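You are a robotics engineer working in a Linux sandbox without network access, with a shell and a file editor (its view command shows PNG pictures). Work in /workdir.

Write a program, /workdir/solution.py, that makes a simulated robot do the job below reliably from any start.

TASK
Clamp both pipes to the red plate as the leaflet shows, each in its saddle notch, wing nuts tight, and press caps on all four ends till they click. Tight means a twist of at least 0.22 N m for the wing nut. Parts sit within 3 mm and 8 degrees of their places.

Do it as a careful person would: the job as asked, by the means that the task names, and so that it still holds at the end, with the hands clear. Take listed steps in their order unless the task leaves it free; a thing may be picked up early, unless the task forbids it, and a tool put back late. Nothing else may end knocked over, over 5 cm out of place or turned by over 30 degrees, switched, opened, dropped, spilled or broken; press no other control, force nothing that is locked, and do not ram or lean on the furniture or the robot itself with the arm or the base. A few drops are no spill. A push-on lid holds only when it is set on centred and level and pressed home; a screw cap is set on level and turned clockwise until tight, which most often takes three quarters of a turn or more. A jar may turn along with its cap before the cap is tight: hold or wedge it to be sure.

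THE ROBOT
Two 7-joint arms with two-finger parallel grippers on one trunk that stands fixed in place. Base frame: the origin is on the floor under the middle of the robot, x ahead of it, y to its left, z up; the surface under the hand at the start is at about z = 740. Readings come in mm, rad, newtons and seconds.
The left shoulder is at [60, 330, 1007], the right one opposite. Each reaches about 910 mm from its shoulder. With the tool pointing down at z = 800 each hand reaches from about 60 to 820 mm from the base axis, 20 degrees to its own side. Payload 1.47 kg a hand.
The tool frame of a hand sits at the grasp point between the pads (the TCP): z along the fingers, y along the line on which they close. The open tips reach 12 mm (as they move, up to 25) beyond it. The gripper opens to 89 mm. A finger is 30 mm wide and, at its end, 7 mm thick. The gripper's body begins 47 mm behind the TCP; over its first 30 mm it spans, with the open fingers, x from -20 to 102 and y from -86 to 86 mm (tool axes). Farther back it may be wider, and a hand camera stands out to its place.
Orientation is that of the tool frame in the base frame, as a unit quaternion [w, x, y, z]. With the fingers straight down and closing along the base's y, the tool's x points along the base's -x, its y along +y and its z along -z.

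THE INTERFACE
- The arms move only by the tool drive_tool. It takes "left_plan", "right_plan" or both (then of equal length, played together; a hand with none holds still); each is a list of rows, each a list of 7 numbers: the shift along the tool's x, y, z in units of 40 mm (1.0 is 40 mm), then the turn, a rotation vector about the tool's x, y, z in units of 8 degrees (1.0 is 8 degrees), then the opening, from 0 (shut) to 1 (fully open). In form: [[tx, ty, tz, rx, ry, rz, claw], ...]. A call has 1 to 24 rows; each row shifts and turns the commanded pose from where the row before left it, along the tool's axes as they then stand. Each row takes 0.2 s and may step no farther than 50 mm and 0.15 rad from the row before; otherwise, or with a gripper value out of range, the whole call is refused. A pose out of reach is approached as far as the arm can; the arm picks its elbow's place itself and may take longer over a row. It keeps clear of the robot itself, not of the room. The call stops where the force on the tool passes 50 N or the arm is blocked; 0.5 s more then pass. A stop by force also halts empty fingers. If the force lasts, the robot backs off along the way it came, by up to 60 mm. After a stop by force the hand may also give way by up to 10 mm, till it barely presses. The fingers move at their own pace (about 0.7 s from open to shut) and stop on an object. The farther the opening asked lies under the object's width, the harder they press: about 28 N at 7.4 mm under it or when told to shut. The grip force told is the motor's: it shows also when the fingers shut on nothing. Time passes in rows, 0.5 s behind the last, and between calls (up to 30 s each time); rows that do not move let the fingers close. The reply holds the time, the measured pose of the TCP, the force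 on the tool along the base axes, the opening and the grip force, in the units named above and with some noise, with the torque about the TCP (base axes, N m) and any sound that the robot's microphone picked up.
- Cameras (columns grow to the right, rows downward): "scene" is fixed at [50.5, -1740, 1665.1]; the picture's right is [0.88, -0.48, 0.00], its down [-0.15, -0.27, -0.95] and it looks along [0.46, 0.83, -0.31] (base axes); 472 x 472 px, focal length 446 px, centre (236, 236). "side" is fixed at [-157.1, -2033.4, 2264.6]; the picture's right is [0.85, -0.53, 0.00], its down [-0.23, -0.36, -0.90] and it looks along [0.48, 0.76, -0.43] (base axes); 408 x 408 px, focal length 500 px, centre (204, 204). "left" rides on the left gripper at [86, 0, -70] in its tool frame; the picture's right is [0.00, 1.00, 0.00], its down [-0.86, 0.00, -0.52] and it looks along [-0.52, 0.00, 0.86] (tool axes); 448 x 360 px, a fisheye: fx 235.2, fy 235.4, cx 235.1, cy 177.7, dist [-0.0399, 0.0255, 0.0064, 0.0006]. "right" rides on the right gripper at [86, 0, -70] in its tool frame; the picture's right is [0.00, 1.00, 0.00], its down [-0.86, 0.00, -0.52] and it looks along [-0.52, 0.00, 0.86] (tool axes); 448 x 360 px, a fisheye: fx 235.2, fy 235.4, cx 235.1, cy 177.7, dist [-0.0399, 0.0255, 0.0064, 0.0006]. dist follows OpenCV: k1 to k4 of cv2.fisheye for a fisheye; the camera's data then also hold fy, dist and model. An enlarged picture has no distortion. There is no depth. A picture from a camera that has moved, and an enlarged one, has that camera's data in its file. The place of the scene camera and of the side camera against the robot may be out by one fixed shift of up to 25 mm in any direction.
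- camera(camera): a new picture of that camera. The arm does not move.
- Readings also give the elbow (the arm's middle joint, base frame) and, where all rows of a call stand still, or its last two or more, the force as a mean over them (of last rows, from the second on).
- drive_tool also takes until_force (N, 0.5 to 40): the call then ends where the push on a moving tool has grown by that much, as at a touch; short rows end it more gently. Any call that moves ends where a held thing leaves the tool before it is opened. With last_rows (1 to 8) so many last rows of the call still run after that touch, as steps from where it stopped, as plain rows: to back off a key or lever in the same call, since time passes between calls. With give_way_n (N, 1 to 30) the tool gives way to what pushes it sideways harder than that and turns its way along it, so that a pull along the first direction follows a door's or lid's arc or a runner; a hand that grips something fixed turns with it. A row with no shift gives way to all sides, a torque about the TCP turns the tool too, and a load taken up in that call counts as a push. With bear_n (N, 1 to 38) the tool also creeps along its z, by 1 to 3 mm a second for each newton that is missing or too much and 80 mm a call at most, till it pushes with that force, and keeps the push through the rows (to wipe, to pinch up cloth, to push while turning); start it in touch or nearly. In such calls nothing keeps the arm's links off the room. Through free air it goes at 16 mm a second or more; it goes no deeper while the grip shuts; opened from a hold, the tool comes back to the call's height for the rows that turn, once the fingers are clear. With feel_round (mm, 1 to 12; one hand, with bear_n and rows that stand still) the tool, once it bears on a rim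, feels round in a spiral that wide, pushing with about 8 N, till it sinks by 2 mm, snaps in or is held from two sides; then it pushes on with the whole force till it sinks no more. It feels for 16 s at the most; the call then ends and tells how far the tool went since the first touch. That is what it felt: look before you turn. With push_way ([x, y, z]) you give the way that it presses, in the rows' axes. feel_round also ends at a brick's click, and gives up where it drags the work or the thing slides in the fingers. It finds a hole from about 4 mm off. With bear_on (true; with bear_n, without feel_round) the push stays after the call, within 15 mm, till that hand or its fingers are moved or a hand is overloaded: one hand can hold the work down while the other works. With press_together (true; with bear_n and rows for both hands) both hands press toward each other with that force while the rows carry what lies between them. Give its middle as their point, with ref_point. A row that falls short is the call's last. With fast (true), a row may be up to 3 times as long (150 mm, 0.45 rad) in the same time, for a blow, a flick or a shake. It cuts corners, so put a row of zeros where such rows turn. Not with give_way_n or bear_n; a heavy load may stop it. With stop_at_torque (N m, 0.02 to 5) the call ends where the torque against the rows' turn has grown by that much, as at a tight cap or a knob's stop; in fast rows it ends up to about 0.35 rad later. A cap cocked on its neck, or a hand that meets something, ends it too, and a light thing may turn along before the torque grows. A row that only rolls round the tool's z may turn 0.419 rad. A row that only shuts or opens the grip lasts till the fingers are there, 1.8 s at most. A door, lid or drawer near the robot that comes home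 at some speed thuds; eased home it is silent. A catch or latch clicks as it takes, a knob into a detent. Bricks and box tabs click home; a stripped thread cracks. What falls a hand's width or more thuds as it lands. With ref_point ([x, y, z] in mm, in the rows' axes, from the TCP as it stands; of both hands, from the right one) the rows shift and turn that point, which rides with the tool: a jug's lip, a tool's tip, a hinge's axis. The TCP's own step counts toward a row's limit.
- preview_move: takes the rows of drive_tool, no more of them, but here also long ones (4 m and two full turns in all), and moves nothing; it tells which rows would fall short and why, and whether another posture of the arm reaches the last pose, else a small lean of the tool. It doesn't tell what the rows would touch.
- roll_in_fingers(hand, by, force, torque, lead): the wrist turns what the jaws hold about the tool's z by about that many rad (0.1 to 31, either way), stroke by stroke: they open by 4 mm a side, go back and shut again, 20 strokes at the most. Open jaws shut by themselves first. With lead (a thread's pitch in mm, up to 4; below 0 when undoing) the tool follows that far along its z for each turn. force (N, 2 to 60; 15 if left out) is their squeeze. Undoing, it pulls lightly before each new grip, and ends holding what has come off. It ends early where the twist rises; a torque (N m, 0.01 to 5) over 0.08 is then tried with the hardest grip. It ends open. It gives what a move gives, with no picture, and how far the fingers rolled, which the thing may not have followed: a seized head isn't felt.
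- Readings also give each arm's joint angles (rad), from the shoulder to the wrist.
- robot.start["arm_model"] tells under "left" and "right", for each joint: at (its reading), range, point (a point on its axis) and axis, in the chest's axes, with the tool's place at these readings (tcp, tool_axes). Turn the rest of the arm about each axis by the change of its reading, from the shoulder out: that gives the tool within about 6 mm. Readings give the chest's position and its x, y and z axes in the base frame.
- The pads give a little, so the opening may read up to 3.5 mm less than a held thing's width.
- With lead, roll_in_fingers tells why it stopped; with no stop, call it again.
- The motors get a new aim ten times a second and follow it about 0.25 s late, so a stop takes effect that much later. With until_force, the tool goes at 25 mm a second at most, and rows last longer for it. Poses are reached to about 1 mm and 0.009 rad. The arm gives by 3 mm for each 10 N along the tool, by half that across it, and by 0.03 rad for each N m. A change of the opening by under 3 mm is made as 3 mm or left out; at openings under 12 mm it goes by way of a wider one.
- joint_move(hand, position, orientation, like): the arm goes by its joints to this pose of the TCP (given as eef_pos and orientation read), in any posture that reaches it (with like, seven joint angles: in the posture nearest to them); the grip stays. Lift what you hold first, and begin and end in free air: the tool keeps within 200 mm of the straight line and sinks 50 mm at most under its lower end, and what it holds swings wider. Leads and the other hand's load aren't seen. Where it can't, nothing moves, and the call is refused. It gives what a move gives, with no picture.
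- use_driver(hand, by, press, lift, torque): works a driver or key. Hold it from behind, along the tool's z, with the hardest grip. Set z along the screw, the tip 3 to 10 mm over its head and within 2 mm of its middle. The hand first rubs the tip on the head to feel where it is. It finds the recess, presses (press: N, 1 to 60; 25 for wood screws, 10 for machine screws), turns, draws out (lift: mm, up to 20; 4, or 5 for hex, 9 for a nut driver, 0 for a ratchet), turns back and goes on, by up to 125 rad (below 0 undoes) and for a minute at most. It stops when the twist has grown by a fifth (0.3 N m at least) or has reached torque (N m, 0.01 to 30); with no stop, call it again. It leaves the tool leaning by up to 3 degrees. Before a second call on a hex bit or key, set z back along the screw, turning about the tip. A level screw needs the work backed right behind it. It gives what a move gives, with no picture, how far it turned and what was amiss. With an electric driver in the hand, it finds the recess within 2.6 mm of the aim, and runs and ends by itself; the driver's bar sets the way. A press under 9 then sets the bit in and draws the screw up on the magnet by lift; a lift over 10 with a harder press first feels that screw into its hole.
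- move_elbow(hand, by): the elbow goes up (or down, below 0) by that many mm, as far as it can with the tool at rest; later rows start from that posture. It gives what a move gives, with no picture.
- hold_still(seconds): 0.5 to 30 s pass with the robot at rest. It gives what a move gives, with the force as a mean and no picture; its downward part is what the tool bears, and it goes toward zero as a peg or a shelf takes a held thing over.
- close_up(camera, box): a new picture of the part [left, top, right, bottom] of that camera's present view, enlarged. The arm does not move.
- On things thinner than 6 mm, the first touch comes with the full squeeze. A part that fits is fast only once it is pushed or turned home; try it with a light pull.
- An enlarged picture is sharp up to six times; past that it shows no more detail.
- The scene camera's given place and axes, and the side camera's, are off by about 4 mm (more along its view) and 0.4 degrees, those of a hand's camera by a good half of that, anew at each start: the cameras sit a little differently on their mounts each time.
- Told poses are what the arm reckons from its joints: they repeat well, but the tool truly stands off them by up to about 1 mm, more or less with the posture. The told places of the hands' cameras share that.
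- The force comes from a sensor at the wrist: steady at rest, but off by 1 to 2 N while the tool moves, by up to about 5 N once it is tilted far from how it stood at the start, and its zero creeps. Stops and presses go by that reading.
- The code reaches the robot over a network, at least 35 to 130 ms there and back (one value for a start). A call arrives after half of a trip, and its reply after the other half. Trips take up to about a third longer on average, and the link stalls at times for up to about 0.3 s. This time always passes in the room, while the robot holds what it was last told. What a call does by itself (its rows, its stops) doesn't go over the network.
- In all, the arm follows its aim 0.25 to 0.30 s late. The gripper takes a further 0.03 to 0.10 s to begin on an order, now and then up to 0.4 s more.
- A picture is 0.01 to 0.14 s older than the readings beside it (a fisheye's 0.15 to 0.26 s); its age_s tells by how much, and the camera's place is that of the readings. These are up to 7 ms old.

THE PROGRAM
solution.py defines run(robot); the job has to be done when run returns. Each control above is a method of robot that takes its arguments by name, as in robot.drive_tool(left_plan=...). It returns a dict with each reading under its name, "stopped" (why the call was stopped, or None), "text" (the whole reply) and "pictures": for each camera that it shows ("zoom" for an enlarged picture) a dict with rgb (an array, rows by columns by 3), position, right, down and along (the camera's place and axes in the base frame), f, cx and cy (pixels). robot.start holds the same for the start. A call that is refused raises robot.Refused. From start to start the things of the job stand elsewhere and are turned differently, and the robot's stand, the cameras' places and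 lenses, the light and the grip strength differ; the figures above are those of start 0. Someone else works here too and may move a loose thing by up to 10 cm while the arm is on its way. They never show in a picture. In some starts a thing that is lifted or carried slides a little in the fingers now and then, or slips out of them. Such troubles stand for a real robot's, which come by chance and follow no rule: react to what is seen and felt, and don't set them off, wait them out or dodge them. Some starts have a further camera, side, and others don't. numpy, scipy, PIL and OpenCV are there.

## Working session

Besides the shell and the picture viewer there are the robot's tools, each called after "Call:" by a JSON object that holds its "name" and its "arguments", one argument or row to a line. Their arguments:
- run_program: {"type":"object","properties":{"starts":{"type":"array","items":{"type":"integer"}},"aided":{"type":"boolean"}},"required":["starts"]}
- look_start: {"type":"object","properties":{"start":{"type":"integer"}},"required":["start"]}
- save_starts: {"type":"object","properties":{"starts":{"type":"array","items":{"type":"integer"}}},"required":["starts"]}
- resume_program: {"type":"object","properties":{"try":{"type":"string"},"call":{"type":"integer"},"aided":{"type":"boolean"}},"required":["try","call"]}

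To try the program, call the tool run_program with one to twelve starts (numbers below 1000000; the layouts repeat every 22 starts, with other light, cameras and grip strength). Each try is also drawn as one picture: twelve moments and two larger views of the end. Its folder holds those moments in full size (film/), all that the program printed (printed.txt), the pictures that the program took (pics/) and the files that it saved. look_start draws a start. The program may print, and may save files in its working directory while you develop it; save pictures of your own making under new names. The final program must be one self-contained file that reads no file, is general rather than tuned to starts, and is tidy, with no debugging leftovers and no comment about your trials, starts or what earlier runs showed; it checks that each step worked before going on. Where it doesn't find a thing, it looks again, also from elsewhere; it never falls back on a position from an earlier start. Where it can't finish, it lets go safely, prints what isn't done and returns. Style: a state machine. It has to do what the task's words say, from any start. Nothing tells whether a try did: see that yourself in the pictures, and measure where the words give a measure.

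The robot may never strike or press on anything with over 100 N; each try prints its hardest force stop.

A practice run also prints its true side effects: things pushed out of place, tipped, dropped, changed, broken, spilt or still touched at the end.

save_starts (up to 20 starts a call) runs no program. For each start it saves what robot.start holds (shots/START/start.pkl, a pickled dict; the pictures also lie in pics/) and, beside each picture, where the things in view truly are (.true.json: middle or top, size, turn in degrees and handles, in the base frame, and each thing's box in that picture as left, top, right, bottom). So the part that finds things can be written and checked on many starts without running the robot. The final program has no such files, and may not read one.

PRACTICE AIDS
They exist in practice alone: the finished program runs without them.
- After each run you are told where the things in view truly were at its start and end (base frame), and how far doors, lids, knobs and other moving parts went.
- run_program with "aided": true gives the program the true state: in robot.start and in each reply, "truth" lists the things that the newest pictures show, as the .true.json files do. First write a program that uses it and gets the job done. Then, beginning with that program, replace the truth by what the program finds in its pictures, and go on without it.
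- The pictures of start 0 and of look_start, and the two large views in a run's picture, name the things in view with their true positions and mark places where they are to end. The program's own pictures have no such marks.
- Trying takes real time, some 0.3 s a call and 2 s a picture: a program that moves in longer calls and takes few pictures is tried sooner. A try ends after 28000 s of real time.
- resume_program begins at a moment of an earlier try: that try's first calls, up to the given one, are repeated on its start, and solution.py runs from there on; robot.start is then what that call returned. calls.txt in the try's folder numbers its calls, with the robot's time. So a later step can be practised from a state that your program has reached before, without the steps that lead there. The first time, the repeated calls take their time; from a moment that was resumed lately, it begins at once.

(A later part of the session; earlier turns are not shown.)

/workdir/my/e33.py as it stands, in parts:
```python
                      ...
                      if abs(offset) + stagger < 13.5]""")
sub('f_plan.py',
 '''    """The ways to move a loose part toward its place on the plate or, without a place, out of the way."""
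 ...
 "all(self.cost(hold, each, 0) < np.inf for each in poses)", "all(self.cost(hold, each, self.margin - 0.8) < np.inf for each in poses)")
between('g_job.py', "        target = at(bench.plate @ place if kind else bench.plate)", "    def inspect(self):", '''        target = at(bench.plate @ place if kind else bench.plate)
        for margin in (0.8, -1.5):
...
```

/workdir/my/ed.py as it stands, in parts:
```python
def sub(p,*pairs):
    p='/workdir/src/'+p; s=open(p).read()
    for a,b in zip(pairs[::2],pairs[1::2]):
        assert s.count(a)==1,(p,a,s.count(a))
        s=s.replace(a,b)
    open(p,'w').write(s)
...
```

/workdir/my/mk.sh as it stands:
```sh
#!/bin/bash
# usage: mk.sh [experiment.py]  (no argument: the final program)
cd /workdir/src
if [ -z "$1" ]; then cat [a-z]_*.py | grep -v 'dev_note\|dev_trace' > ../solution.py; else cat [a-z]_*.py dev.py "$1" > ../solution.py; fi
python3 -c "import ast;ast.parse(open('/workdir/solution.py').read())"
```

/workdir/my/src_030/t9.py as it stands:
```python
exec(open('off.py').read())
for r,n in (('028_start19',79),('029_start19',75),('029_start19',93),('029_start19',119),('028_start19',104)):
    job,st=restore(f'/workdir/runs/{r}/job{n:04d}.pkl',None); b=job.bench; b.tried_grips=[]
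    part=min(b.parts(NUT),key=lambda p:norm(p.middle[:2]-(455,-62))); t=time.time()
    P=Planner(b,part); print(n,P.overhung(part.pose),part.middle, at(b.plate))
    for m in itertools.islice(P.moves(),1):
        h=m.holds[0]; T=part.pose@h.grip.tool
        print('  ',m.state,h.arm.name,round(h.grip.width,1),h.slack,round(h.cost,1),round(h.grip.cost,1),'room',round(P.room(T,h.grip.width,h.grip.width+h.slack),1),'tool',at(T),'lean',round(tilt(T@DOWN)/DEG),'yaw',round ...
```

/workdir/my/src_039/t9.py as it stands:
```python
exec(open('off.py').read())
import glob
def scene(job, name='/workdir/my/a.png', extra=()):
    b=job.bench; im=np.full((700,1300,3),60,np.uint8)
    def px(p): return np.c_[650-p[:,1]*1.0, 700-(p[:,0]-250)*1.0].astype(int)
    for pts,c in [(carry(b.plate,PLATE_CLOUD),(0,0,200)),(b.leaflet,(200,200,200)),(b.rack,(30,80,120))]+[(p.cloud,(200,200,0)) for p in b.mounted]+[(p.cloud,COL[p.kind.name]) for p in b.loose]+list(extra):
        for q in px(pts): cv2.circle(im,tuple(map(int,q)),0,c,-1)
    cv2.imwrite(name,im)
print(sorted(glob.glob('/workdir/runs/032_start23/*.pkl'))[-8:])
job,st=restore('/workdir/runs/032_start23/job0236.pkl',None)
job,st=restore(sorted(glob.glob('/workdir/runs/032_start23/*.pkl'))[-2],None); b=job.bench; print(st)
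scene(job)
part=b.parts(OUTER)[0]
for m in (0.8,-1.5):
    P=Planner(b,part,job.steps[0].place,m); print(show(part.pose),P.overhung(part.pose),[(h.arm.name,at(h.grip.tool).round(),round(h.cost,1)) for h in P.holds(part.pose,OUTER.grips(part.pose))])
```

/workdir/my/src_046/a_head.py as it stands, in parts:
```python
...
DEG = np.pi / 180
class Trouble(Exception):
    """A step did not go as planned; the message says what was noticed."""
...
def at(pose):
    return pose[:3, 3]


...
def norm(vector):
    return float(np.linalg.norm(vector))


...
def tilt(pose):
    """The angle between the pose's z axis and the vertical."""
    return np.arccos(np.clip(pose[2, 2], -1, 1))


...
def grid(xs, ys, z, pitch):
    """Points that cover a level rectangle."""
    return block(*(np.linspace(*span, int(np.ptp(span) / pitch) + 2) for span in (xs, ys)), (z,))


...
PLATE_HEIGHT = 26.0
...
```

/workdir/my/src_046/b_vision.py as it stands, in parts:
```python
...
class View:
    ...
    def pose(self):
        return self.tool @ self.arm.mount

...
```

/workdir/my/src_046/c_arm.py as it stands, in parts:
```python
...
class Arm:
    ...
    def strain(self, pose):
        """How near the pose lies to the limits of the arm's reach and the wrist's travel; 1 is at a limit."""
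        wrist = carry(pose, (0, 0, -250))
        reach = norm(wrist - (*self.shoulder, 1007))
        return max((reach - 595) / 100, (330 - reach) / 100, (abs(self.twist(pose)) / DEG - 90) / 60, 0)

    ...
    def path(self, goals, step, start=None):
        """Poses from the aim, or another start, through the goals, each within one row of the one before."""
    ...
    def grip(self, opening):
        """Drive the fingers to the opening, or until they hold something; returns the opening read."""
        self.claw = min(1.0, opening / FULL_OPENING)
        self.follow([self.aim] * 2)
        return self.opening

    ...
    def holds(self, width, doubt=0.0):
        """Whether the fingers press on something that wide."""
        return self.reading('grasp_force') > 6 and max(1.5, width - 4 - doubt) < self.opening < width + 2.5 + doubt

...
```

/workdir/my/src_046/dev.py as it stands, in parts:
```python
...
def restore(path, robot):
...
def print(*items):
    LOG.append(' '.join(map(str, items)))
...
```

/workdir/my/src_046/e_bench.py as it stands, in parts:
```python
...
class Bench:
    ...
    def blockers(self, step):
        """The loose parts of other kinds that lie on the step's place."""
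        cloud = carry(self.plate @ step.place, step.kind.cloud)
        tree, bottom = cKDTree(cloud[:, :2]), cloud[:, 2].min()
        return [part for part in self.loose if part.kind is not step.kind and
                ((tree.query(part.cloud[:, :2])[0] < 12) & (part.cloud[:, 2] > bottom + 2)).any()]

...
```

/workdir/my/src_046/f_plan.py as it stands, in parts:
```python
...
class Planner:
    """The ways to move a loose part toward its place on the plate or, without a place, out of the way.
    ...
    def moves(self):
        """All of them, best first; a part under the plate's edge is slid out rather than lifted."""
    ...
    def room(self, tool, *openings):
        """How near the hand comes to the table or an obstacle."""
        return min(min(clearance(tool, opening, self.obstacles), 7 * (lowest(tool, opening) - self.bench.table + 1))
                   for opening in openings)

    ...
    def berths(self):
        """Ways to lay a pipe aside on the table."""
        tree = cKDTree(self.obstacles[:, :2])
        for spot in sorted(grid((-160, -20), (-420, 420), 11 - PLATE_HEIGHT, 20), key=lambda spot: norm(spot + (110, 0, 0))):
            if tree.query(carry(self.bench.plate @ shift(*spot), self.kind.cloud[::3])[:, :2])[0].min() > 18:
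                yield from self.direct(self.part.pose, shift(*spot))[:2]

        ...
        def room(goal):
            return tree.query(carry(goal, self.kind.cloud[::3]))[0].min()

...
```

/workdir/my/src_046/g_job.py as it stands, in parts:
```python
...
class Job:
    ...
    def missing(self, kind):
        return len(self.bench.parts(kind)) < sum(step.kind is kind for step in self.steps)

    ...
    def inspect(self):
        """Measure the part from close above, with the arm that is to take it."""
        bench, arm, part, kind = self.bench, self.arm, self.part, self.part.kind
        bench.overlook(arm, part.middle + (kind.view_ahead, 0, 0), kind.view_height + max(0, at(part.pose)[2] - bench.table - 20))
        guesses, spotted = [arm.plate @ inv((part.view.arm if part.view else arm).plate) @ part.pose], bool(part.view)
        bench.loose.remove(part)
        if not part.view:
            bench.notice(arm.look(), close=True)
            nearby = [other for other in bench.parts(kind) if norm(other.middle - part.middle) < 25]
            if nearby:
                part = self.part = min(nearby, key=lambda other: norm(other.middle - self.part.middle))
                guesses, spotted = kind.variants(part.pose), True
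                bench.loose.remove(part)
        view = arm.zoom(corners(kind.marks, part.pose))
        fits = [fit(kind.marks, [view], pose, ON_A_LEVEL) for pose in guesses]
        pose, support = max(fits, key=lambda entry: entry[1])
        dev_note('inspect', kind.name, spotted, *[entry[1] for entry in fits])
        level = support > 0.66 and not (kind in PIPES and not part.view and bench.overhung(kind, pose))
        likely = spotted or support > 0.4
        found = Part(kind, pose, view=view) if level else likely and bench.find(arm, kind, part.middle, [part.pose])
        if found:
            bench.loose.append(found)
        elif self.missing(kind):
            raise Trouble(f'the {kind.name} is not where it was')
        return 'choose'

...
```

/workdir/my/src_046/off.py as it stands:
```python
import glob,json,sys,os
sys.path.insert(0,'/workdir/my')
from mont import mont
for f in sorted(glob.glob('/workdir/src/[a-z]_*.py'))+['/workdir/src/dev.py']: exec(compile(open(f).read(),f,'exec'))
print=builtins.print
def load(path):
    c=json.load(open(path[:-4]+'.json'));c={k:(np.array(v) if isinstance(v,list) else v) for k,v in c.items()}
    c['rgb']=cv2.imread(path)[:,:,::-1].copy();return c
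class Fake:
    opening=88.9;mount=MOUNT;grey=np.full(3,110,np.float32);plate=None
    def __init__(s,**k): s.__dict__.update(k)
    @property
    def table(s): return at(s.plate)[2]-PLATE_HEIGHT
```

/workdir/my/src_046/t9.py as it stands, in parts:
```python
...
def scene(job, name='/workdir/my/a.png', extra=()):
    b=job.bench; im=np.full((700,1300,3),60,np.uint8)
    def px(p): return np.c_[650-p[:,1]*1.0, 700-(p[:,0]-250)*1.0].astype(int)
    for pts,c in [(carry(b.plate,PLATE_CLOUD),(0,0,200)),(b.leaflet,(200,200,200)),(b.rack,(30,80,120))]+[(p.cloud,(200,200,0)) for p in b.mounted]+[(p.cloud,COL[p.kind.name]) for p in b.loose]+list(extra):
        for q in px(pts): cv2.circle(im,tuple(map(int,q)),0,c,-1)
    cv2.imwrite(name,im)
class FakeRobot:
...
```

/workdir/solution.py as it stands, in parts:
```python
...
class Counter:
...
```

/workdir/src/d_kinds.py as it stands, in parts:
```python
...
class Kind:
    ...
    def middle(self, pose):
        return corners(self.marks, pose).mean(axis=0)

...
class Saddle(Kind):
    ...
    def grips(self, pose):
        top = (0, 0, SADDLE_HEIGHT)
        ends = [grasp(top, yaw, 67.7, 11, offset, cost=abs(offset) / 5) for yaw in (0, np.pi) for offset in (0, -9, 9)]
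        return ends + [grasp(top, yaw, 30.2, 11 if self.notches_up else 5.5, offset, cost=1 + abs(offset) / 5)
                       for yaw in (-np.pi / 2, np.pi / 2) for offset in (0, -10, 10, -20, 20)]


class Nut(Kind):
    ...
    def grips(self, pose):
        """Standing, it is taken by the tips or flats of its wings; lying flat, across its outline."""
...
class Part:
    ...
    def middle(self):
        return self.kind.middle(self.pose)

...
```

```bash
cd /workdir; cat runs/047_start221/log.txt | cut -c1-170 | grep -v "^    review\|^    counts" | head -150
```

```text
[0 t0] set_up 
    plate touch -1.22
    plate touch 0.34
[52 t14] survey 
    inspect wing nut True 0.90 0.60
[84 t16] take wing nut [451. -26. 748.] tilt 92 [('l', 38, 14, 1.5)] > set_down [403. -39. 744.] tilt 27
    again wing nut d [-0.08  0.17 -0.36] r [0.   0.   0.18] 0.72 0.91
[92 t18] set_down 
    inspect upper saddle True 1.00
[107 t19] take upper saddle [461. 100. 740.] tilt 0 [('l', 67, 14, 0.5)] > slide [437. 124. 740.] tilt 0
    again upper saddle d [-0.26 -0.05 -0.29] r [-0.    0.   -0.01] 0.93 1.00
[112 t21] slide 
    inspect lower saddle True 1.00
[121 t22] take lower saddle [364. 312. 740.] tilt 0 [('l', 67, 14, 0.8)] > slip_on [511.  36. 769.] tilt 0
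    again lower saddle d [-0.15 -0.07 -0.56] r [-0.    0.    0.06] 1.00 1.00
[127 t24] slip_on 
    held lower saddle d [-0.   -0.03  0.  ] r [-0.  0.  0.] 0.95
    seat -0.46 [0.  0.  0.6]
    check lower saddle d [ 0.51 -0.01 -0.35] r [  0.    -0.   179.85] 1.00
    inspect lower saddle True 1.00
[142 t27] take lower saddle [375. 483. 740.] tilt 0 [('l', 67, 14, 0.0)] > slip_on [ 511. -134.  769.] tilt 0
    again lower saddle d [-0.05 -0.1  -0.11] r [-0.    0.    0.03] 1.00 1.00
[148 t29] slip_on 
DROP lower saddle left at [466.  69. 827.] 24/39
slip_on: the left arm was stopped: forced drop
[152 t29] recover 
[157 t29] search 
[159 t29] review 
    inspect lower saddle True 1.00
[169 t45] take lower saddle [330.  35. 740.] tilt 0 [('r', 67, 14, 0.0)] > slip_on [ 511. -134.  769.] tilt 0
    again lower saddle d [-0.02 -0.16  0.52] r [-0.   -0.    0.01] 1.00 1.00
[175 t47] slip_on 
    held lower saddle d [0.24 0.05 0.27] r [0. 0. 0.] 0.95
    seat 1.98 [0.1 0.1 0. ]
    check lower saddle d [ 0.17  0.74 -0.26] r [   0.      0.   -179.92] 1.00
[185 t49] review 
    inspect inner pipe True 0.94
[194 t80] take inner pipe [ 651. -320.  751.] tilt 1 [('r', 16, 14, 1.9)] > lay_pipe [440. -49. 783.] tilt 0
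    again inner pipe d [ 0.16 -0.11  0.43] r [-0.   -0.    0.03] 0.88 0.96
[199 t82] lay_pipe 
DROP inner pipe right at [ 526. -158.  946.] 17/26
lay_pipe: the right arm was stopped: forced drop
[204 t82] recover 
[209 t82] search 
    seek 5 0.72 0.68 0.62 0.18
    seek 2 0.65 0.65 0.61 -0.03
    fits 0.81
    found inner pipe [ 387.7  -114.23  758.66] rv [ -3.64 -12.72  10.52]
[229 t85] review 
review: the lower saddle has to be mounted again
    inspect wing nut False 0.00
inspect: the wing nut is not where it was
[239 t116] recover 
[244 t116] search 
    seek 0.31 0.31 0.31
[255 t116] survey 
[282 t116] review 
    inspect wing nut False 0.16
inspect: the wing nut is not where it was
[294 t132] recover 
[299 t132] search 
    seek 0.30 0.29 0.29
[308 t132] survey 
[336 t132] review 
    inspect wing nut False 0.19
inspect: the wing nut is not where it was
[345 t148] recover 
[350 t148] search 
    seek 0.32 0.30 0.29
[361 t148] survey 
[389 t148] review 
    inspect wing nut False 0.13
inspect: the wing nut is not where it was
[399 t164] recover 
[404 t164] search 
    seek 0.29 0.29 0.29
[412 t164] survey 
[438 t164] review 
    inspect wing nut False 0.14
inspect: the wing nut is not where it was
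[449 t180] recover 
[454 t180] search 
    seek 0.30 0.29 0.29
[465 t180] survey 
[491 t180] review 
    inspect wing nut False 0.19
inspect: the wing nut is not where it was
STOP 502 recover steps left 13 skipped 0
```

```bash
cd /workdir; grep -n "DROP" -A14 runs/047_start216/log.txt | cut -c1-170 | tail -60; grep -n -i "thud\|sound" runs/047_start216/calls.txt | head
```

```text
22-[140 t25] search 
23-    inspect lower saddle True 1.00
24-[147 t26] take lower saddle [357.  69. 741.] tilt 0 [('l', 67, 14, 0.0)] > slip_on [511.  86. 770.] tilt 0
25-    again lower saddle d [0.   0.18 0.28] r [-0.   -0.   -0.04] 1.00 1.00
26-[153 t28] slip_on 
27-    held lower saddle d [-0.27  0.01 -0.25] r [ 0.  0. -0.] 0.94
28-    seat 1.09 [ 0.  -0.7  0.7]
29-    check lower saddle d [-0.68  0.39  0.34] r [0.   0.   0.11] 0.83
30-[163 t30] review 
31-    review lower saddle d [-0.01  0.63  0.02] r [0.   0.   0.24] 0.85
32-    inspect lower saddle True 1.00
33-[172 t46] take lower saddle [514. 476. 741.] tilt 0 [('l', 67, 14, 0.0)] > slip_on [511. -85. 770.] tilt 0
--
36:DROP lower saddle left at [514. 457. 795.] 3/37
37-slip_on: the left arm was stopped: forced drop
38-[182 t48] recover 
39-[187 t48] search 
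40-[189 t48] review 
41-    review lower saddle d [0.08 0.72 0.09] r [0.  0.  0.2] 0.87
42-    inspect lower saddle True 1.00
43-[197 t64] take lower saddle [508. 457. 741.] tilt 0 [('l', 67, 14, 0.0)] > slip_on [511. -85. 770.] tilt 0
44-    again lower saddle d [-0.1  -0.02  0.13] r [ 0.    0.   -0.03] 1.00 1.00
45-[203 t66] slip_on 
46-    held lower saddle d [0.05 0.04 0.07] r [-0.  0.  0.] 1.00
47-    seat 0.77 [ 0.4 -0.1  0.7]
48-    check lower saddle d [ 0.59 -0.92  0.37] r [-0.    0.    0.04] 0.85
49-[214 t68] review 
50-    review lower saddle d [0.33 0.58 0.13] r [0.   0.   0.13] 0.86
--
56:DROP inner pipe right at [ 585. -350.  913.] 2/26
57-lay_pipe: the right arm was stopped: forced drop
58-[235 t101] recover 
59-[240 t101] search 
60-    seek 1 0.64
61-    seek 1 0.71
62-    fits 0.75
63-    found inner pipe [ 458.1  -321.4   757.27] rv [ 1.38  3.4  27.06]
64-[260 t104] review 
65-    review lower saddle d [-0.06  0.49  0.03] r [0.   0.   0.16] 0.98
66-    review lower saddle d [ 0.79 -0.43  0.06] r [-0.    0.    0.13] 1.00
67-[265 t134] take inner pipe [ 458. -321.  757.] tilt 4 [('r', 16, 14, 1.9)] > lay_pipe [440.  -1. 783.] tilt 0
68-    again inner pipe d [0.6  0.51 0.18] r [ 0.  0. -0.] 0.88 0.93
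69-[270 t136] lay_pipe 
70-    held inner pipe d [0.53 0.7  0.84] r [-0.  0. -0.] 0.42
--
90:DROP outer pipe right at [519.  54. 857.] 12/27
91-lay_pipe: the left arm was stopped: forced drop
92-[331 t182] recover 
93-[342 t182] search 
94-    seek 2 0.66 0.61 0.56 -0.07
95-    seek 2 0.59 0.51 0.43 -0.04
96-    fits 0.75 0.75
97-    found outer pipe [476.89 153.87 779.88] rv [-13.71   1.48  10.19]
98-[362 t188] review 
99-    review lower saddle d [-0.02  0.31  0.09] r [0.   0.   0.62] 0.73
100-    review lower saddle d [ 0.58 -0.32  0.01] r [0.   0.   0.93] 0.85
101-    review inner pipe d [-1.01 -1.13  0.67] r [ 0.  -0.   1.1] 0.96
102-[368 t219] take outer pipe [477. 154. 780.] tilt 14 [('l', 16, 14, 1.0), ('r', 16, 14, 6.9)] > lay_pipe [441.   1. 784.] tilt 0
103-    again outer pipe d [-0.09  0.05 -0.02] r [-0.   -0.   -0.05] 0.77 0.85
104-[377 t221] lay_pipe 
```

```bash
cd /workdir; grep -n "229 t85" -A12 runs/047_start221/log.txt | cut -c1-170; cd src; python3 t9.py ../runs/047_start221/job0282.pkl 2>&1 | tail -20; cat t9.py; ls ../runs/047_start221/*.pkl
```

```text
53:[229 t85] review 
54-    review lower saddle d [ 0.56  0.62 -0.23] r [-0.   -0.    0.06] 0.84
55-    review lower saddle d [-0.36 -0.63 -0.18] r [ 0.    0.   12.37] 0.54
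56-review: the lower saddle has to be mounted again
57-    inspect wing nut False 0.00
58-inspect: the wing nut is not where it was
59-[239 t116] recover 
60-[244 t116] search 
61-    seek 0.31 0.31 0.31
62-[255 t116] survey 
63-    counts [1, 1, 1, 2, 2, 4, 2]
64-[282 t116] review 
65-    review lower saddle d [ 0.34  0.17 -0.07] r [0.   0.   0.02] 0.84
choose
Traceback (most recent call last):
  File "/workdir/src/t9.py", line 30, in <module>
    extra = play(job, 10)
  File "/workdir/src/t9.py", line 20, in play
    print(st, p.kind.name, at(p.pose).round(), 'tilt', round(tilt(p.pose) / DEG), job.move and (job.move.state, at(job.move.goal).round(), [(h.arm.name, round(h.cost, 1)) for h in job.move.holds]), round(time.time() - t0), 's')
              ^^^^^^
AttributeError: 'NoneType' object has no attribute 'kind'
exec(open('off.py').read())
import glob, time
def scene(job, name='/workdir/my/a.png', extra=()):
    b=job.bench; im=np.full((700,1300,3),60,np.uint8)
    def px(p): return np.c_[650-p[:,1]*1.0, 700-(p[:,0]-250)*1.0].astype(int)
    for pts,c in [(carry(b.plate,PLATE_CLOUD),(0,0,200)),(b.leaflet,(200,200,200)),(b.rack,(30,80,120))]+[(p.cloud,(200,200,0)) for p in b.mounted]+[(p.cloud,COL[p.kind.name]) for p in b.loose]+list(extra):
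        for q in px(pts): cv2.circle(im,tuple(map(int,q)),0,c,-1)
    cv2.imwrite(name,im)
class FakeRobot:
    def preview_move(s, **k): return 'ok'
def play(job, n=6):
    b = job.bench; job.effort = 0
    for a in b.arms: a.parked = False
    extra = []
    for k in range(n):
        t0 = time.time()
        try: st = job.choose()
        except Trouble as e: print('TROUBLE', e, round(time.time() - t0)); break
        p = job.part
        print(st, p.kind.name, at(p.pose).round(), 'tilt', round(tilt(p.pose) / DEG), job.move and (job.move.state, at(job.move.goal).round(), [(h.arm.name, round(h.cost, 1)) for h in job.move.holds]), round(time.time() - t0), 's')
        if st == 'inspect':
            v = object.__new__(View); v.arm = job.arm; p.view = v
        elif job.move.state in ('set_down', 'slide', 'drag'):
            p.pose = p.kind.settled(job.move.goal); p.view = None; extra.append((p.cloud, (0, 255, 255)))
        else: break
    return extra
if __name__ == '__main__' and len(sys.argv) > 1:
    job,st=restore(sys.argv[1],FakeRobot()); print(st)
    before = [(p.cloud, COL[p.kind.name]) for p in job.bench.loose]
    extra = play(job, 10)
    scene(job, extra=before + extra)
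../runs/047_start221/job0079.pkl
../runs/047_start221/job0083.pkl
../runs/047_start221/job0102.pkl
../runs/047_start221/job0106.pkl
../runs/047_start221/job0116.pkl
../runs/047_start221/job0120.pkl
../runs/047_start221/job0137.pkl
../runs/047_start221/job0141.pkl
../runs/047_start221/job0152.pkl
../runs/047_start221/job0157.pkl
../runs/047_start221/job0159.pkl
../runs/047_start221/job0162.pkl
../runs/047_start221/job0168.pkl
../runs/047_start221/job0185.pkl
../runs/047_start221/job0189.pkl
../runs/047_start221/job0193.pkl
../runs/047_start221/job0204.pkl
../runs/047_start221/job0209.pkl
../runs/047_start221/job0229.pkl
../runs/047_start221/job0233.pkl
../runs/047_start221/job0239.pkl
../runs/047_start221/job0244.pkl
../runs/047_start221/job0282.pkl
../runs/047_start221/job0287.pkl
../runs/047_start221/job0294.pkl
../runs/047_start221/job0299.pkl
../runs/047_start221/job0336.pkl
../runs/047_start221/job0341.pkl
../runs/047_start221/job0345.pkl
../runs/047_start221/job0350.pkl
../runs/047_start221/job0389.pkl
../runs/047_start221/job0395.pkl
../runs/047_start221/job0399.pkl
../runs/047_start221/job0404.pkl
../runs/047_start221/job0438.pkl
../runs/047_start221/job0443.pkl
../runs/047_start221/job0449.pkl
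../runs/047_start221/job0454.pkl
../runs/047_start221/job0491.pkl
../runs/047_start221/job0496.pkl
../runs/047_start221/job0502.pkl
```

View /workdir/runs/047_start221/film.png

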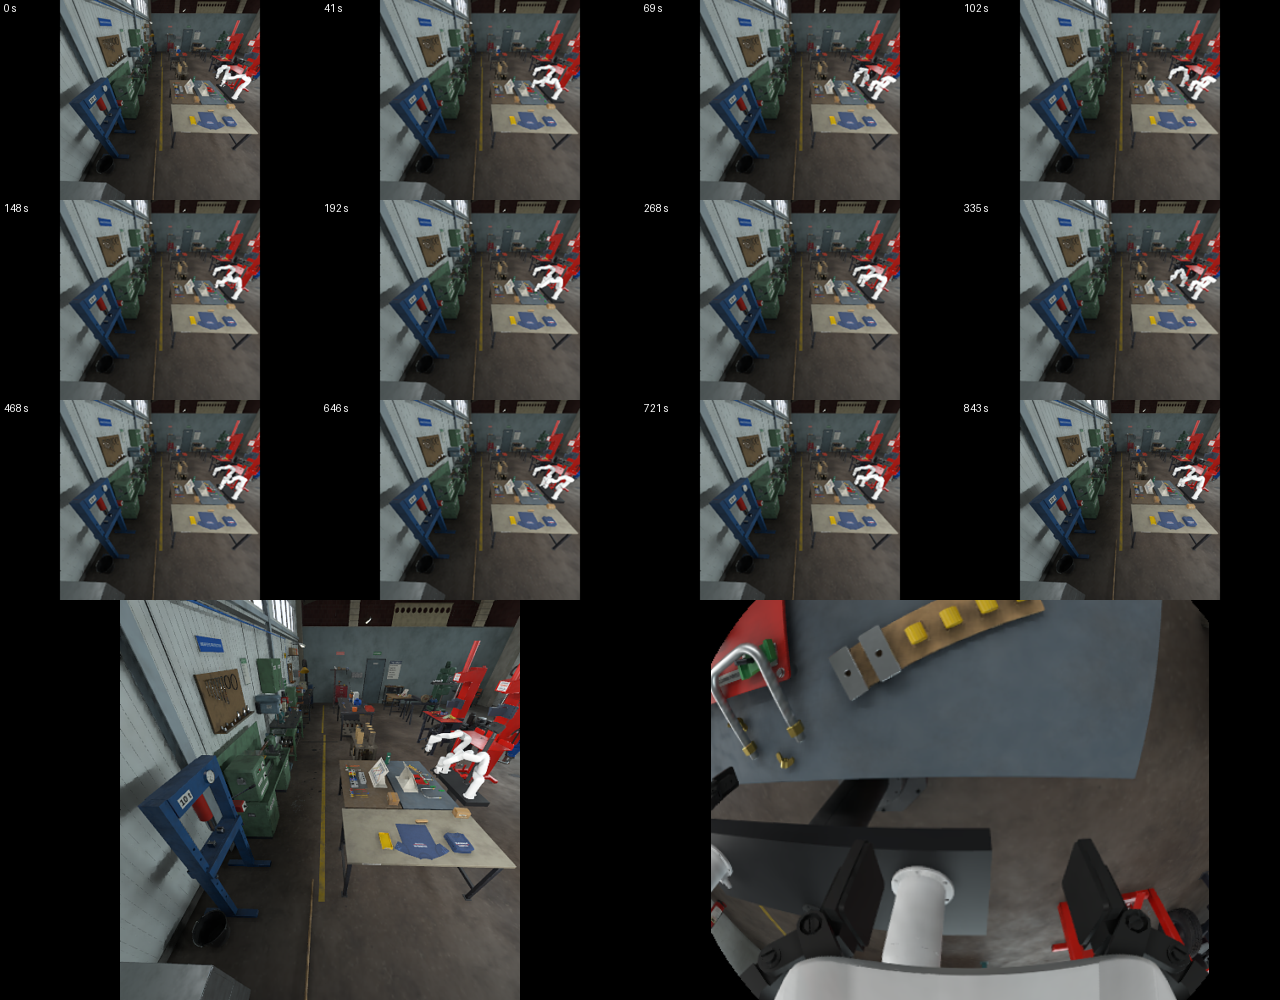

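```bash
cd /workdir/src; cat > t14.py <<'E'
exec(open('t9.py').read().split("if __name__")[0])
job,st=restore(sys.argv[1],FakeRobot()); print(st, job.steps[0].kind.name, job.shaken)
b=job.bench
for a in b.arms: a.parked=False
for p in b.loose: print(p.kind.name, p.middle.round(), round(tilt(p.pose)/DEG), p.view is not None, round(p.score,2))
bl=b.blockers(job.steps[0]); print('blockers',[p.kind.name for p in bl])
for p in bl:
    for m in (0.8,-1.5):
        pl=Planner(b,p,None,m); hs=pl.holds(p.pose,p.kind.grips(p.pose)); print(m,len(hs),[(h.arm.name,at(h.grip.tool).round(),round(h.cost,1)) for h in hs[:6]])
        t=time.time(); mv=list(itertools.islice(pl.moves(),3)); print(len(mv),time.time()-t)
    for g in p.kind.grips(p.pose):
        tool=p.pose@g.tool; print(at(g.tool).round(), round(pl.room(tool,16,23),1), [round(a.strain(tool),2) for a in b.arms])
scene(job)
E
python3 t14.py ../runs/047_start221/job0233.pkl; python3 t14.py ../runs/047_start221/job0287.pkl | head -20
```

```text
choose lower saddle False
cover plate [ 461. -274.  760.] 0 False 0.92
cover plate [ 480. -320.  760.] 0 False 0.99
cap [ 552. -486.  757.] 0 False 0.8
cap [ 517. -406.  757.] 0 False 0.79
cap [ 535. -446.  757.] 0 False 0.79
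cap [ 499. -365.  757.] 0 False 0.78
outer pipe [464. 286. 751.] 1 False 1.0
wing nut [403. -39. 749.] 0 False 1.0
upper saddle [437. 124. 749.] 0 False 1.0
upper saddle [361. 218. 749.] 0 False 0.85
wing nut [ 345. -124.  748.] 92 False 0.84
inner pipe [ 388. -114.  759.] 13 True 1.0
lower saddle [ 511. -135.  774.] 0 True 1.0
blockers ['inner pipe']
0.8 12 [('right', array([ 36., -65.,  18.]), 0.0), ('right', array([ 36., -65.,  18.]), 2.3), ('right', array([ 34., -65.,  21.]), 2.9), ('left', array([ 36., -65.,  18.]), 3.0), ('left', array([ 34., -65.,  21.]), 4.9), ('right', array([ 34., -65.,  21.]), 5.2)]
0 0.48163294792175293
-1.5 12 [('right', array([ 36., -65.,  18.]), 0.0), ('right', array([ 36., -65.,  18.]), 2.3), ('right', array([ 34., -65.,  21.]), 2.9), ('left', array([ 36., -65.,  18.]), 3.0), ('left', array([ 34., -65.,  21.]), 4.9), ('right', array([ 34., -65.,  21.]), 5.2)]
0 0.4815034866333008
[36. 65. 18.] -3.2 [0, 0]
[34. 65. 21.] -2.8 [0, 0]
[31. 65. 22.] -2.2 [0, 0.05]
[ 36. -65.  18.] 18.2 [0, 0]
[ 34. -65.  21.] 19.8 [0, 0.34]
[ 31. -65.  22.] 20.0 [0, 0.85]
choose lower saddle False
cap [ 552. -486.  757.] 0 False 0.8
cap [ 517. -406.  757.] 0 False 0.79
cap [ 535. -446.  757.] 0 False 0.79
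cap [ 499. -365.  757.] 0 False 0.78
outer pipe [464. 286. 751.] 1 False 1.0
upper saddle [437. 124. 749.] 0 False 1.0
upper saddle [361. 218. 749.] 0 False 0.85
inner pipe [ 388. -114.  759.] 13 True 1.0
lower saddle [ 511. -135.  774.] 0 True 1.0
wing nut [ 343. -123.  748.] 92 False 0.86
cover plate [ 480. -318.  760.] 0 False 0.99
cover plate [ 462. -276.  760.] 0 False 0.99
wing nut [423. -33. 749.] 0 False 0.6
blockers ['inner pipe']
0.8 16 [('right', array([ 36., -65.,  18.]), 0.0), ('right', array([ 36., -65.,  18.]), 2.3), ('right', array([ 34., -65.,  21.]), 2.9), ('left', array([ 36., -65.,  18.]), 3.0), ('left', array([ 34., -65.,  21.]), 4.9), ('right', array([ 34., -65.,  21.]), 5.2)]
0 0.4951283931732178
-1.5 24 [('right', array([ 36., -65.,  18.]), 0.0), ('right', array([ 36., -65.,  18.]), 2.3), ('right', array([ 34., -65.,  21.]), 2.9), ('left', array([ 36., -65.,  18.]), 3.0), ('left', array([ 34., -65.,  21.]), 4.9), ('right', array([ 34., -65.,  21.]), 5.2)]
0 0.4862096309661865
[36. 65. 18.] -0.6 [0, 0]
```

View /workdir/my/a.png

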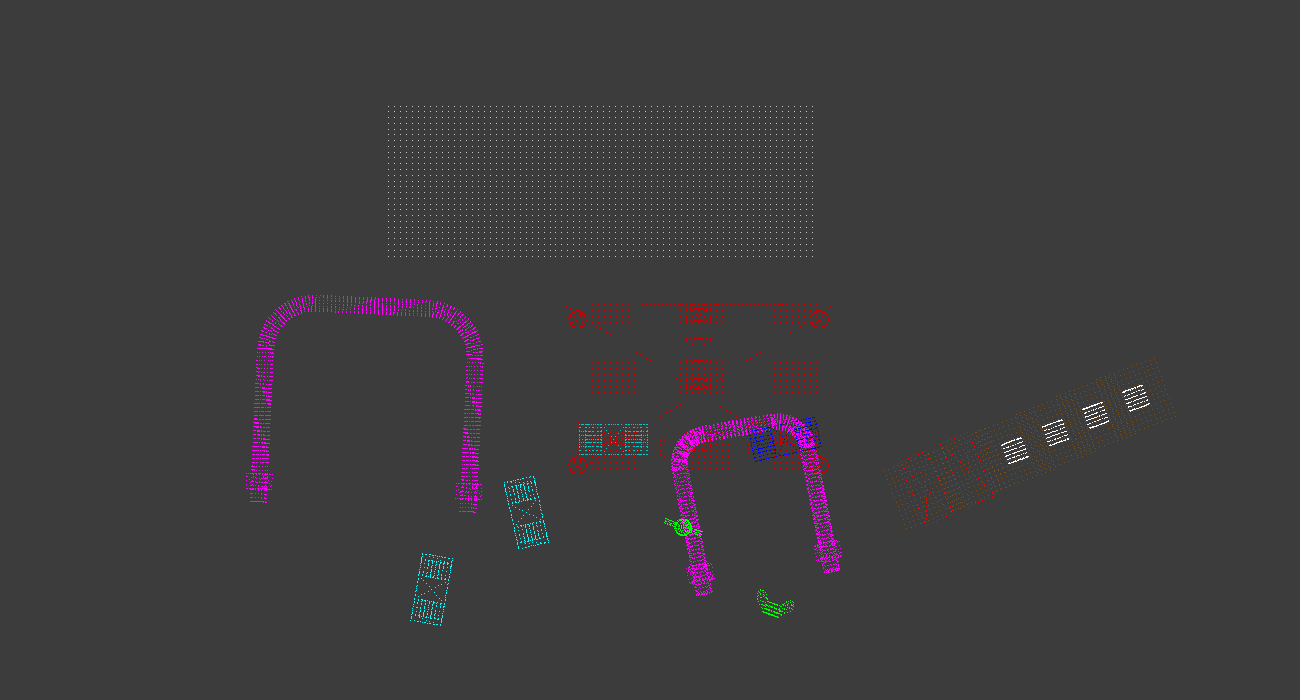

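```bash
cd /workdir/src; python3 - <<'E'
import sys; sys.path.insert(0,'/workdir/my')
from ed import *
sub('f_plan.py','''        for spot in sorted(grid((-160, -20), (-420, 420), 11 - PLATE_HEIGHT, 20), key=lambda spot: norm(spot + (110, 0, 0))):
''','''        spots = grid((-160, 100), (-420, 420), 11 - PLATE_HEIGHT, 20)
        for spot in sorted(spots, key=lambda spot: norm(spot + (110, 0, 0))):
''')
sub('g_job.py','''        elif self.missing(kind):
            raise Trouble(f'the {kind.name} is not where it was')
''','''        elif self.missing(kind) and (kind is self.steps[0].kind or self.troubles < 3):
            raise Trouble(f'the {kind.name} is not where it was')
''')
E
python3 t14.py ../runs/047_start221/job0233.pkl | sed -n 15,20p | cut -c1-80; cat x15.py; cat dev.py | head -90
```

```text
blockers ['inner pipe']
0.8 12 [('right', array([ 36., -65.,  18.]), 0.0), ('right', array([ 36., -65., 
3 0.7184290885925293
-1.5 12 [('right', array([ 36., -65.,  18.]), 0.0), ('right', array([ 36., -65.,
3 0.715334415435791
[36. 65. 18.] -3.2 [0, 0]
@guarded
def run(robot):
    job, state = resumed(robot, RUN, CALL)
    left = len(job.steps)
    drive(robot, job, state, stop=lambda job, state: job.troubles >= 7 or len(job.steps) <= left - MORE and state == 'choose' and not job.shaken)
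RUN, CALL, MORE = '041_start217', 273, 2


# ================================================================ DEV ONLY
import pickle, time
np.set_printoptions(precision=2, suppress=True, linewidth=170)
TILES = []
_align = align
def tile(view, items, label=''):
    im = np.ascontiguousarray(view.rgb[:, :, ::-1])
    for shape, seen in items:
        p, n = silhouette(view, shape, seen)
        ok = view.shows(carry(view.pose @ seen, p), 0.7) if shape.colour != 'dark' else np.ones(len(p), bool)
        for q, o in zip(view.pixels(carry(seen, p)), ok):
            cv2.circle(im, tuple(np.round(q * 4).astype(int)), 3, (255, 0, 255) if o else (255, 128, 0), -1, cv2.LINE_AA, 2)
    cv2.putText(im, f'{len(TILES)} {label}', (3, 15), 0, 0.5, (0, 255, 255), 1)
    TILES.append(im)
QUIET = [False]
def align(sightings, placing, slack, reaches, within=0.6):
    x, s = _align(sightings, placing, slack, reaches, within)
    if QUIET[0] or not len(reaches): return x, s
    by = {}
    for (v, sh), seen in zip(sightings, placing(x)):
        by.setdefault(id(v), (v, []))[1].append((sh, seen))
    for v, items in by.values():
        tile(v, items, f'{s:.2f}')
    return x, s
def flush(cols=5, per=20, s=0.8):
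    for k in range(0, len(TILES), per):
        ims = [cv2.resize(i, None, fx=s, fy=s, interpolation=cv2.INTER_AREA) for i in TILES[k:k + per]]
        w = int(449 * s) + 1
        M = np.zeros((((len(ims) + cols - 1) // cols) * w, cols * w, 3), np.uint8)
        for j, i in enumerate(ims):
            r, c = divmod(j, cols); i = i[:w, :w]; M[r * w:r * w + i.shape[0], c * w:c * w + i.shape[1]] = i
        cv2.imwrite(f'tiles{k // per:02d}.png', M)
class Counter:
    def __init__(s, robot): s.robot = robot; s.n = 0; s.start = robot.start; s.Refused = robot.Refused
    def __getattr__(s, k):
        f = getattr(s.robot, k)
        def g(**kw):
            s.n += 1; r = f(**kw); s.last = r; return r
        return g
def snap(robot, cam, point, half, label=''):
    c = robot.start['pictures'][cam]; d = np.asarray(point) - c['position']
    u = c['cx'] + c['f'] * (d @ c['right']) / (d @ c['along']); v = c['cy'] + c['f'] * (d @ c['down']) / (d @ c['along'])
    a = max(25, half * c['f'] / norm(d))
    im = robot.close_up(camera=cam, box=[int(max(0, u - a)), int(max(0, v - a)), int(u + a), int(v + a)])['pictures']['zoom']['rgb'][:, :, ::-1].copy()
    cv2.putText(im, f'{len(TILES)} {label}', (3, 15), 0, 0.5, (0, 255, 255), 1); TILES.append(im)
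def ft(arm, label=''):
    arm.rest(0.6); r = arm.reply
    print(label, 'F', np.array(r.get(arm.name + '_mean force', r[arm.name + '_contact_force'])), 'T', np.array(r[arm.name + '_ft_torque']).round(3).tolist(), 'w', arm.opening, 'g', r[arm.name + '_grasp_force'], 'p', at(arm.measured()))
def show(T): return f'{at(T)} rv {rotvec(T) / DEG}'

import io
def _classes(): return {k: v for k, v in globals().items() if isinstance(v, (type, Kind)) and getattr(v, '__module__', None) == Trouble.__module__}
def dump(obj, path, robot):
    names = {id(v): k for k, v in _classes().items()}; names[id(robot)] = 'robot'
    memo = {}; table = []
    def enc(o):
        if id(o) in names: return ('@g', names[id(o)])
        if isinstance(o, tuple) and hasattr(o, '_fields'): return ('@n', type(o).__name__, [enc(v) for v in o])
        if isinstance(o, (list, tuple, set)): return ('@l', type(o).__name__, [enc(v) for v in o])
        if isinstance(o, dict): return ('@d', [(enc(k), enc(v)) for k, v in o.items() if k != 'pictures'])
        if id(type(o)) in names:
            if id(o) not in memo:
                memo[id(o)] = len(table); table.append(None)
                table[memo[id(o)]] = (type(o).__name__, {k: enc({} if k == 'layers' else v) for k, v in o.__dict__.items()})
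            return ('@o', memo[id(o)])
        return ('@v', o)
    root = enc(obj); pickle.dump((root, table), open(path, 'wb'))
def restore(path, robot):
    root, table = pickle.load(open(path, 'rb')); G = globals(); objs = [object.__new__(G[n]) for n, _ in table]
    def dec(e):
        if e[0] == '@g': return robot if e[1] == 'robot' else G[e[1]]
        if e[0] == '@n': return G[e[1]](*[dec(v) for v in e[2]])
        if e[0] == '@l': return {'list': list, 'tuple': tuple, 'set': set}[e[1]](dec(v) for v in e[2])
        if e[0] == '@d': return {dec(k): dec(v) for k, v in e[1]}
        if e[0] == '@o': return objs[e[1]]
        return e[1]
    for o, (_, d) in zip(objs, table): o.__dict__.update({k: dec(v) for k, v in d.items()})
    for o in objs:
        if isinstance(o, Job) and not hasattr(o, 'shaken'):
            o.shaken, o.redone = False, 0
            for p, s in zip(o.bench.mounted, STEPS): p.step = s
    return dec(root)
COL = {'lower saddle': (255, 0, 0), 'upper saddle': (255, 255, 0), 'inner pipe': (255, 0, 255), 'outer pipe': (255, 0, 255), 'cover plate': (0, 0, 255), 'wing nut': (0, 255, 0), 'cap': (255, 255, 255)}
def drawn(bench, v):
    im = np.ascontiguousarray(v.rgb[:, :, ::-1])
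    for part in bench.loose:
        for sh in part.kind.shapes:
            p, n = silhouette(v, sh, inv(v.pose) @ part.pose)
```

```bash
cd /workdir/src; sed -i "s/^RUN, CALL, MORE = .*/RUN, CALL, MORE = '047_start221', 233, 3/" x15.py; bash ../my/mk.sh x15.py
```

```text
(no output)
```

Call:
{"name": "resume_program", "arguments": {
  "try": "047_start221",
  "call": 233
}}

```text
start 221: the program ran to its end; ended at 524 s after 81 calls; force stops 0; side effects: none; picture: runs/048_start221/film.png
truly, at the start (base frame, mm): 
truly, at the end (base frame, mm): 
STOP 314 choose steps left 10 skipped 0
```

```bash
cd /workdir; cut -c1-170 runs/048_start221/log.txt
```

```text
[234 t0] take inner pipe [ 388. -114.  759.] tilt 13 [('r', 16, 14, 0.0)] > lay_pipe [ 584. -293.  751.] tilt 0
    again inner pipe d [0.08 0.16 0.36] r [-0.    0.   -0.03] 0.83 0.95
[239 t2] lay_pipe 
    held inner pipe d [-0.1   0.39 -0.12] r [-0.  0. -0.] 0.82
    seat 0.19
[247 t3] take lower saddle [ 511. -135.  769.] tilt 0 [('r', 67, 14, 3.4)] > slide [ 511. -134.  769.] tilt 0
    again lower saddle d [-0.44  0.5   1.03] r [-0.   -0.    0.27] 0.93 0.55
[252 t5] slide 
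    check lower saddle d [ 0.01 -0.07 -0.15] r [0.   0.   0.27] 0.85
[259 t6] review 
    review lower saddle d [ 0.48  0.14 -0.01] r [0.   0.   0.01] 0.95
    review lower saddle d [ 0.09 -0.32  0.07] r [-0.    0.    0.22] 1.00
    inspect inner pipe True 1.00
[268 t37] take inner pipe [ 584. -292.  751.] tilt 1 [('r', 16, 14, 0.0)] > lay_pipe [440. -49. 783.] tilt 0
    again inner pipe d [ 0.25 -0.13  0.06] r [-0.   -0.    0.05] 0.91 0.97
[273 t39] lay_pipe 
    held inner pipe d [0.1  0.52 0.13] r [ 0. -0. -0.] 0.88
    seat 0.74
    joints [ 0.02  0.5   0.76  1.9  -0.43  0.91  0.98]
    check inner pipe d [-0.89  1.69  0.66] r [ 0.   -0.   -0.34] 1.00
    inspect outer pipe True 0.93
[290 t42] take outer pipe [464. 285. 750.] tilt 1 [('l', 16, 14, 0.0), ('r', 16, 14, 6.2)] > lay_pipe [440. -49. 783.] tilt 0
    again outer pipe d [ 0.32 -0.    0.8 ] r [-0.    0.    0.07] 0.85 0.95
[299 t44] lay_pipe 
    held outer pipe d [-0.1  -0.38 -0.24] r [-0. -0.  0.] 0.71
    seat 0.61
    joints [ 0.42  0.44  0.1   1.82 -0.06  0.88  0.56]
    check outer pipe d [-0.93  0.42 -0.4 ] r [-0.    0.   -0.21] 0.71
STOP 314 choose steps left 10 skipped 0
```

```bash
cd /workdir; bash my/mk.sh; awk 'length>125{print FNR": "$0}' solution.py; python3 - <<'E'
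import ast,re,collections
src=open('/workdir/solution.py').read(); t=ast.parse(src)
words=collections.Counter(re.findall(r'[A-Za-z_][A-Za-z_0-9]*',src))
defs=set()
for n in ast.walk(t):
    if isinstance(n,(ast.FunctionDef,ast.ClassDef)): defs.add(n.name)
    if isinstance(n,ast.Name) and isinstance(n.ctx,ast.Store): defs.add(n.id)
    if isinstance(n,ast.Attribute) and isinstance(n.ctx,ast.Store): defs.add(n.attr)
    if isinstance(n,ast.alias): defs.add((n.asname or n.name).split('.')[0])
print('once:',[d for d in defs if words[d]==1])
# unused locals
for f in ast.walk(t):
    if isinstance(f,ast.FunctionDef):
        st={n.id for n in ast.walk(f) if isinstance(n,ast.Name) and isinstance(n.ctx,ast.Store)}
        ld={n.id for n in ast.walk(f) if isinstance(n,ast.Name) and isinstance(n.ctx,ast.Load)}
        u=st-ld-{'_'}
        if u: print(f.name,f.lineno,u)
# undefined names
import builtins
alln={n.id for n in ast.walk(t) if isinstance(n,ast.Name) and isinstance(n.ctx,ast.Load)}
args={a.arg for n in ast.walk(t) if isinstance(n,ast.arguments) for a in n.args+n.kwonlyargs+[x for x in (n.vararg,n.kwarg) if x]}
exc={n.name for n in ast.walk(t) if isinstance(n,ast.ExceptHandler)}
print('undefined:',alln-defs-args-exc-set(dir(builtins)))
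E
grep -n -i "open(\|pickle\|trial\|start [0-9]\|run 0\|debug\|TODO" solution.py
```

```text
894:         level, half = at(plate)[2] if on_plate else view.arm.table + self.rack_height * wood, self.middle(self.rests[0][0])[2]
914:             found = hunt(views, self.shapes, self.colour, near, 12, near[2] + np.arange(-12, 13, 4), attitudes(22.5 * DEG), known, 64)
916:             found = hunt(views, self.shapes, self.colour, near, 115, views[0].arm.table + np.arange(4, 85, 8), attitudes(36 * DEG), known, 100)
922:         pose, support = fit([shape.moved(inv(middle)) for shape in self.marks], views, guess @ middle, ANYHOW, (5, 3, 1.5, 1))
955:         grips = [grasp(point, quarters * np.pi / 2, 0, 0, offset, cost=6 + quarters % 2 + abs(offset) / 4 + norm(point - middle) / 10)
1031:         grips = [grasp((*carry(pose, (0, 0, 10))[:2], tips), bearing(pose[:3, 2]) + flip, 20, 0, offset, cost=3 + abs(offset) / 5)
1224:             _, leg = gleaming(views, shift(*hexagon) @ pointings(range(0, 360, 3), slopes), block(range(16, 96, 8), (0,), (0,)))
1440:             arm.grey = np.float32(np.median(plan.redraw(view.rgb)[plan.valid & (plan.mask('red') < 0.1)], axis=0) / TABLE_TINT)
1497:         return np.array([at(pose)[2] + (tops[cells(carry(pose, points))] - carry(pose, points)[:, 2]).max() for pose in poses])
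1735:         """The pose in which the part, or the fingertips just below it, touch down at the spot, with the tool turned as given."""
1927:         bench.overlook(arm, part.middle + (kind.view_ahead, 0, 0), kind.view_height + max(0, at(part.pose)[2] - bench.table - 20))
2283:             if len(holders) == len(self.move.holds) and self.move.state not in ('set_down', 'slide') and self.move.goal is not part.pose:
once: []
largest 535 {'count'}
set_up 1868 {'traces'}
undefined: set()
```

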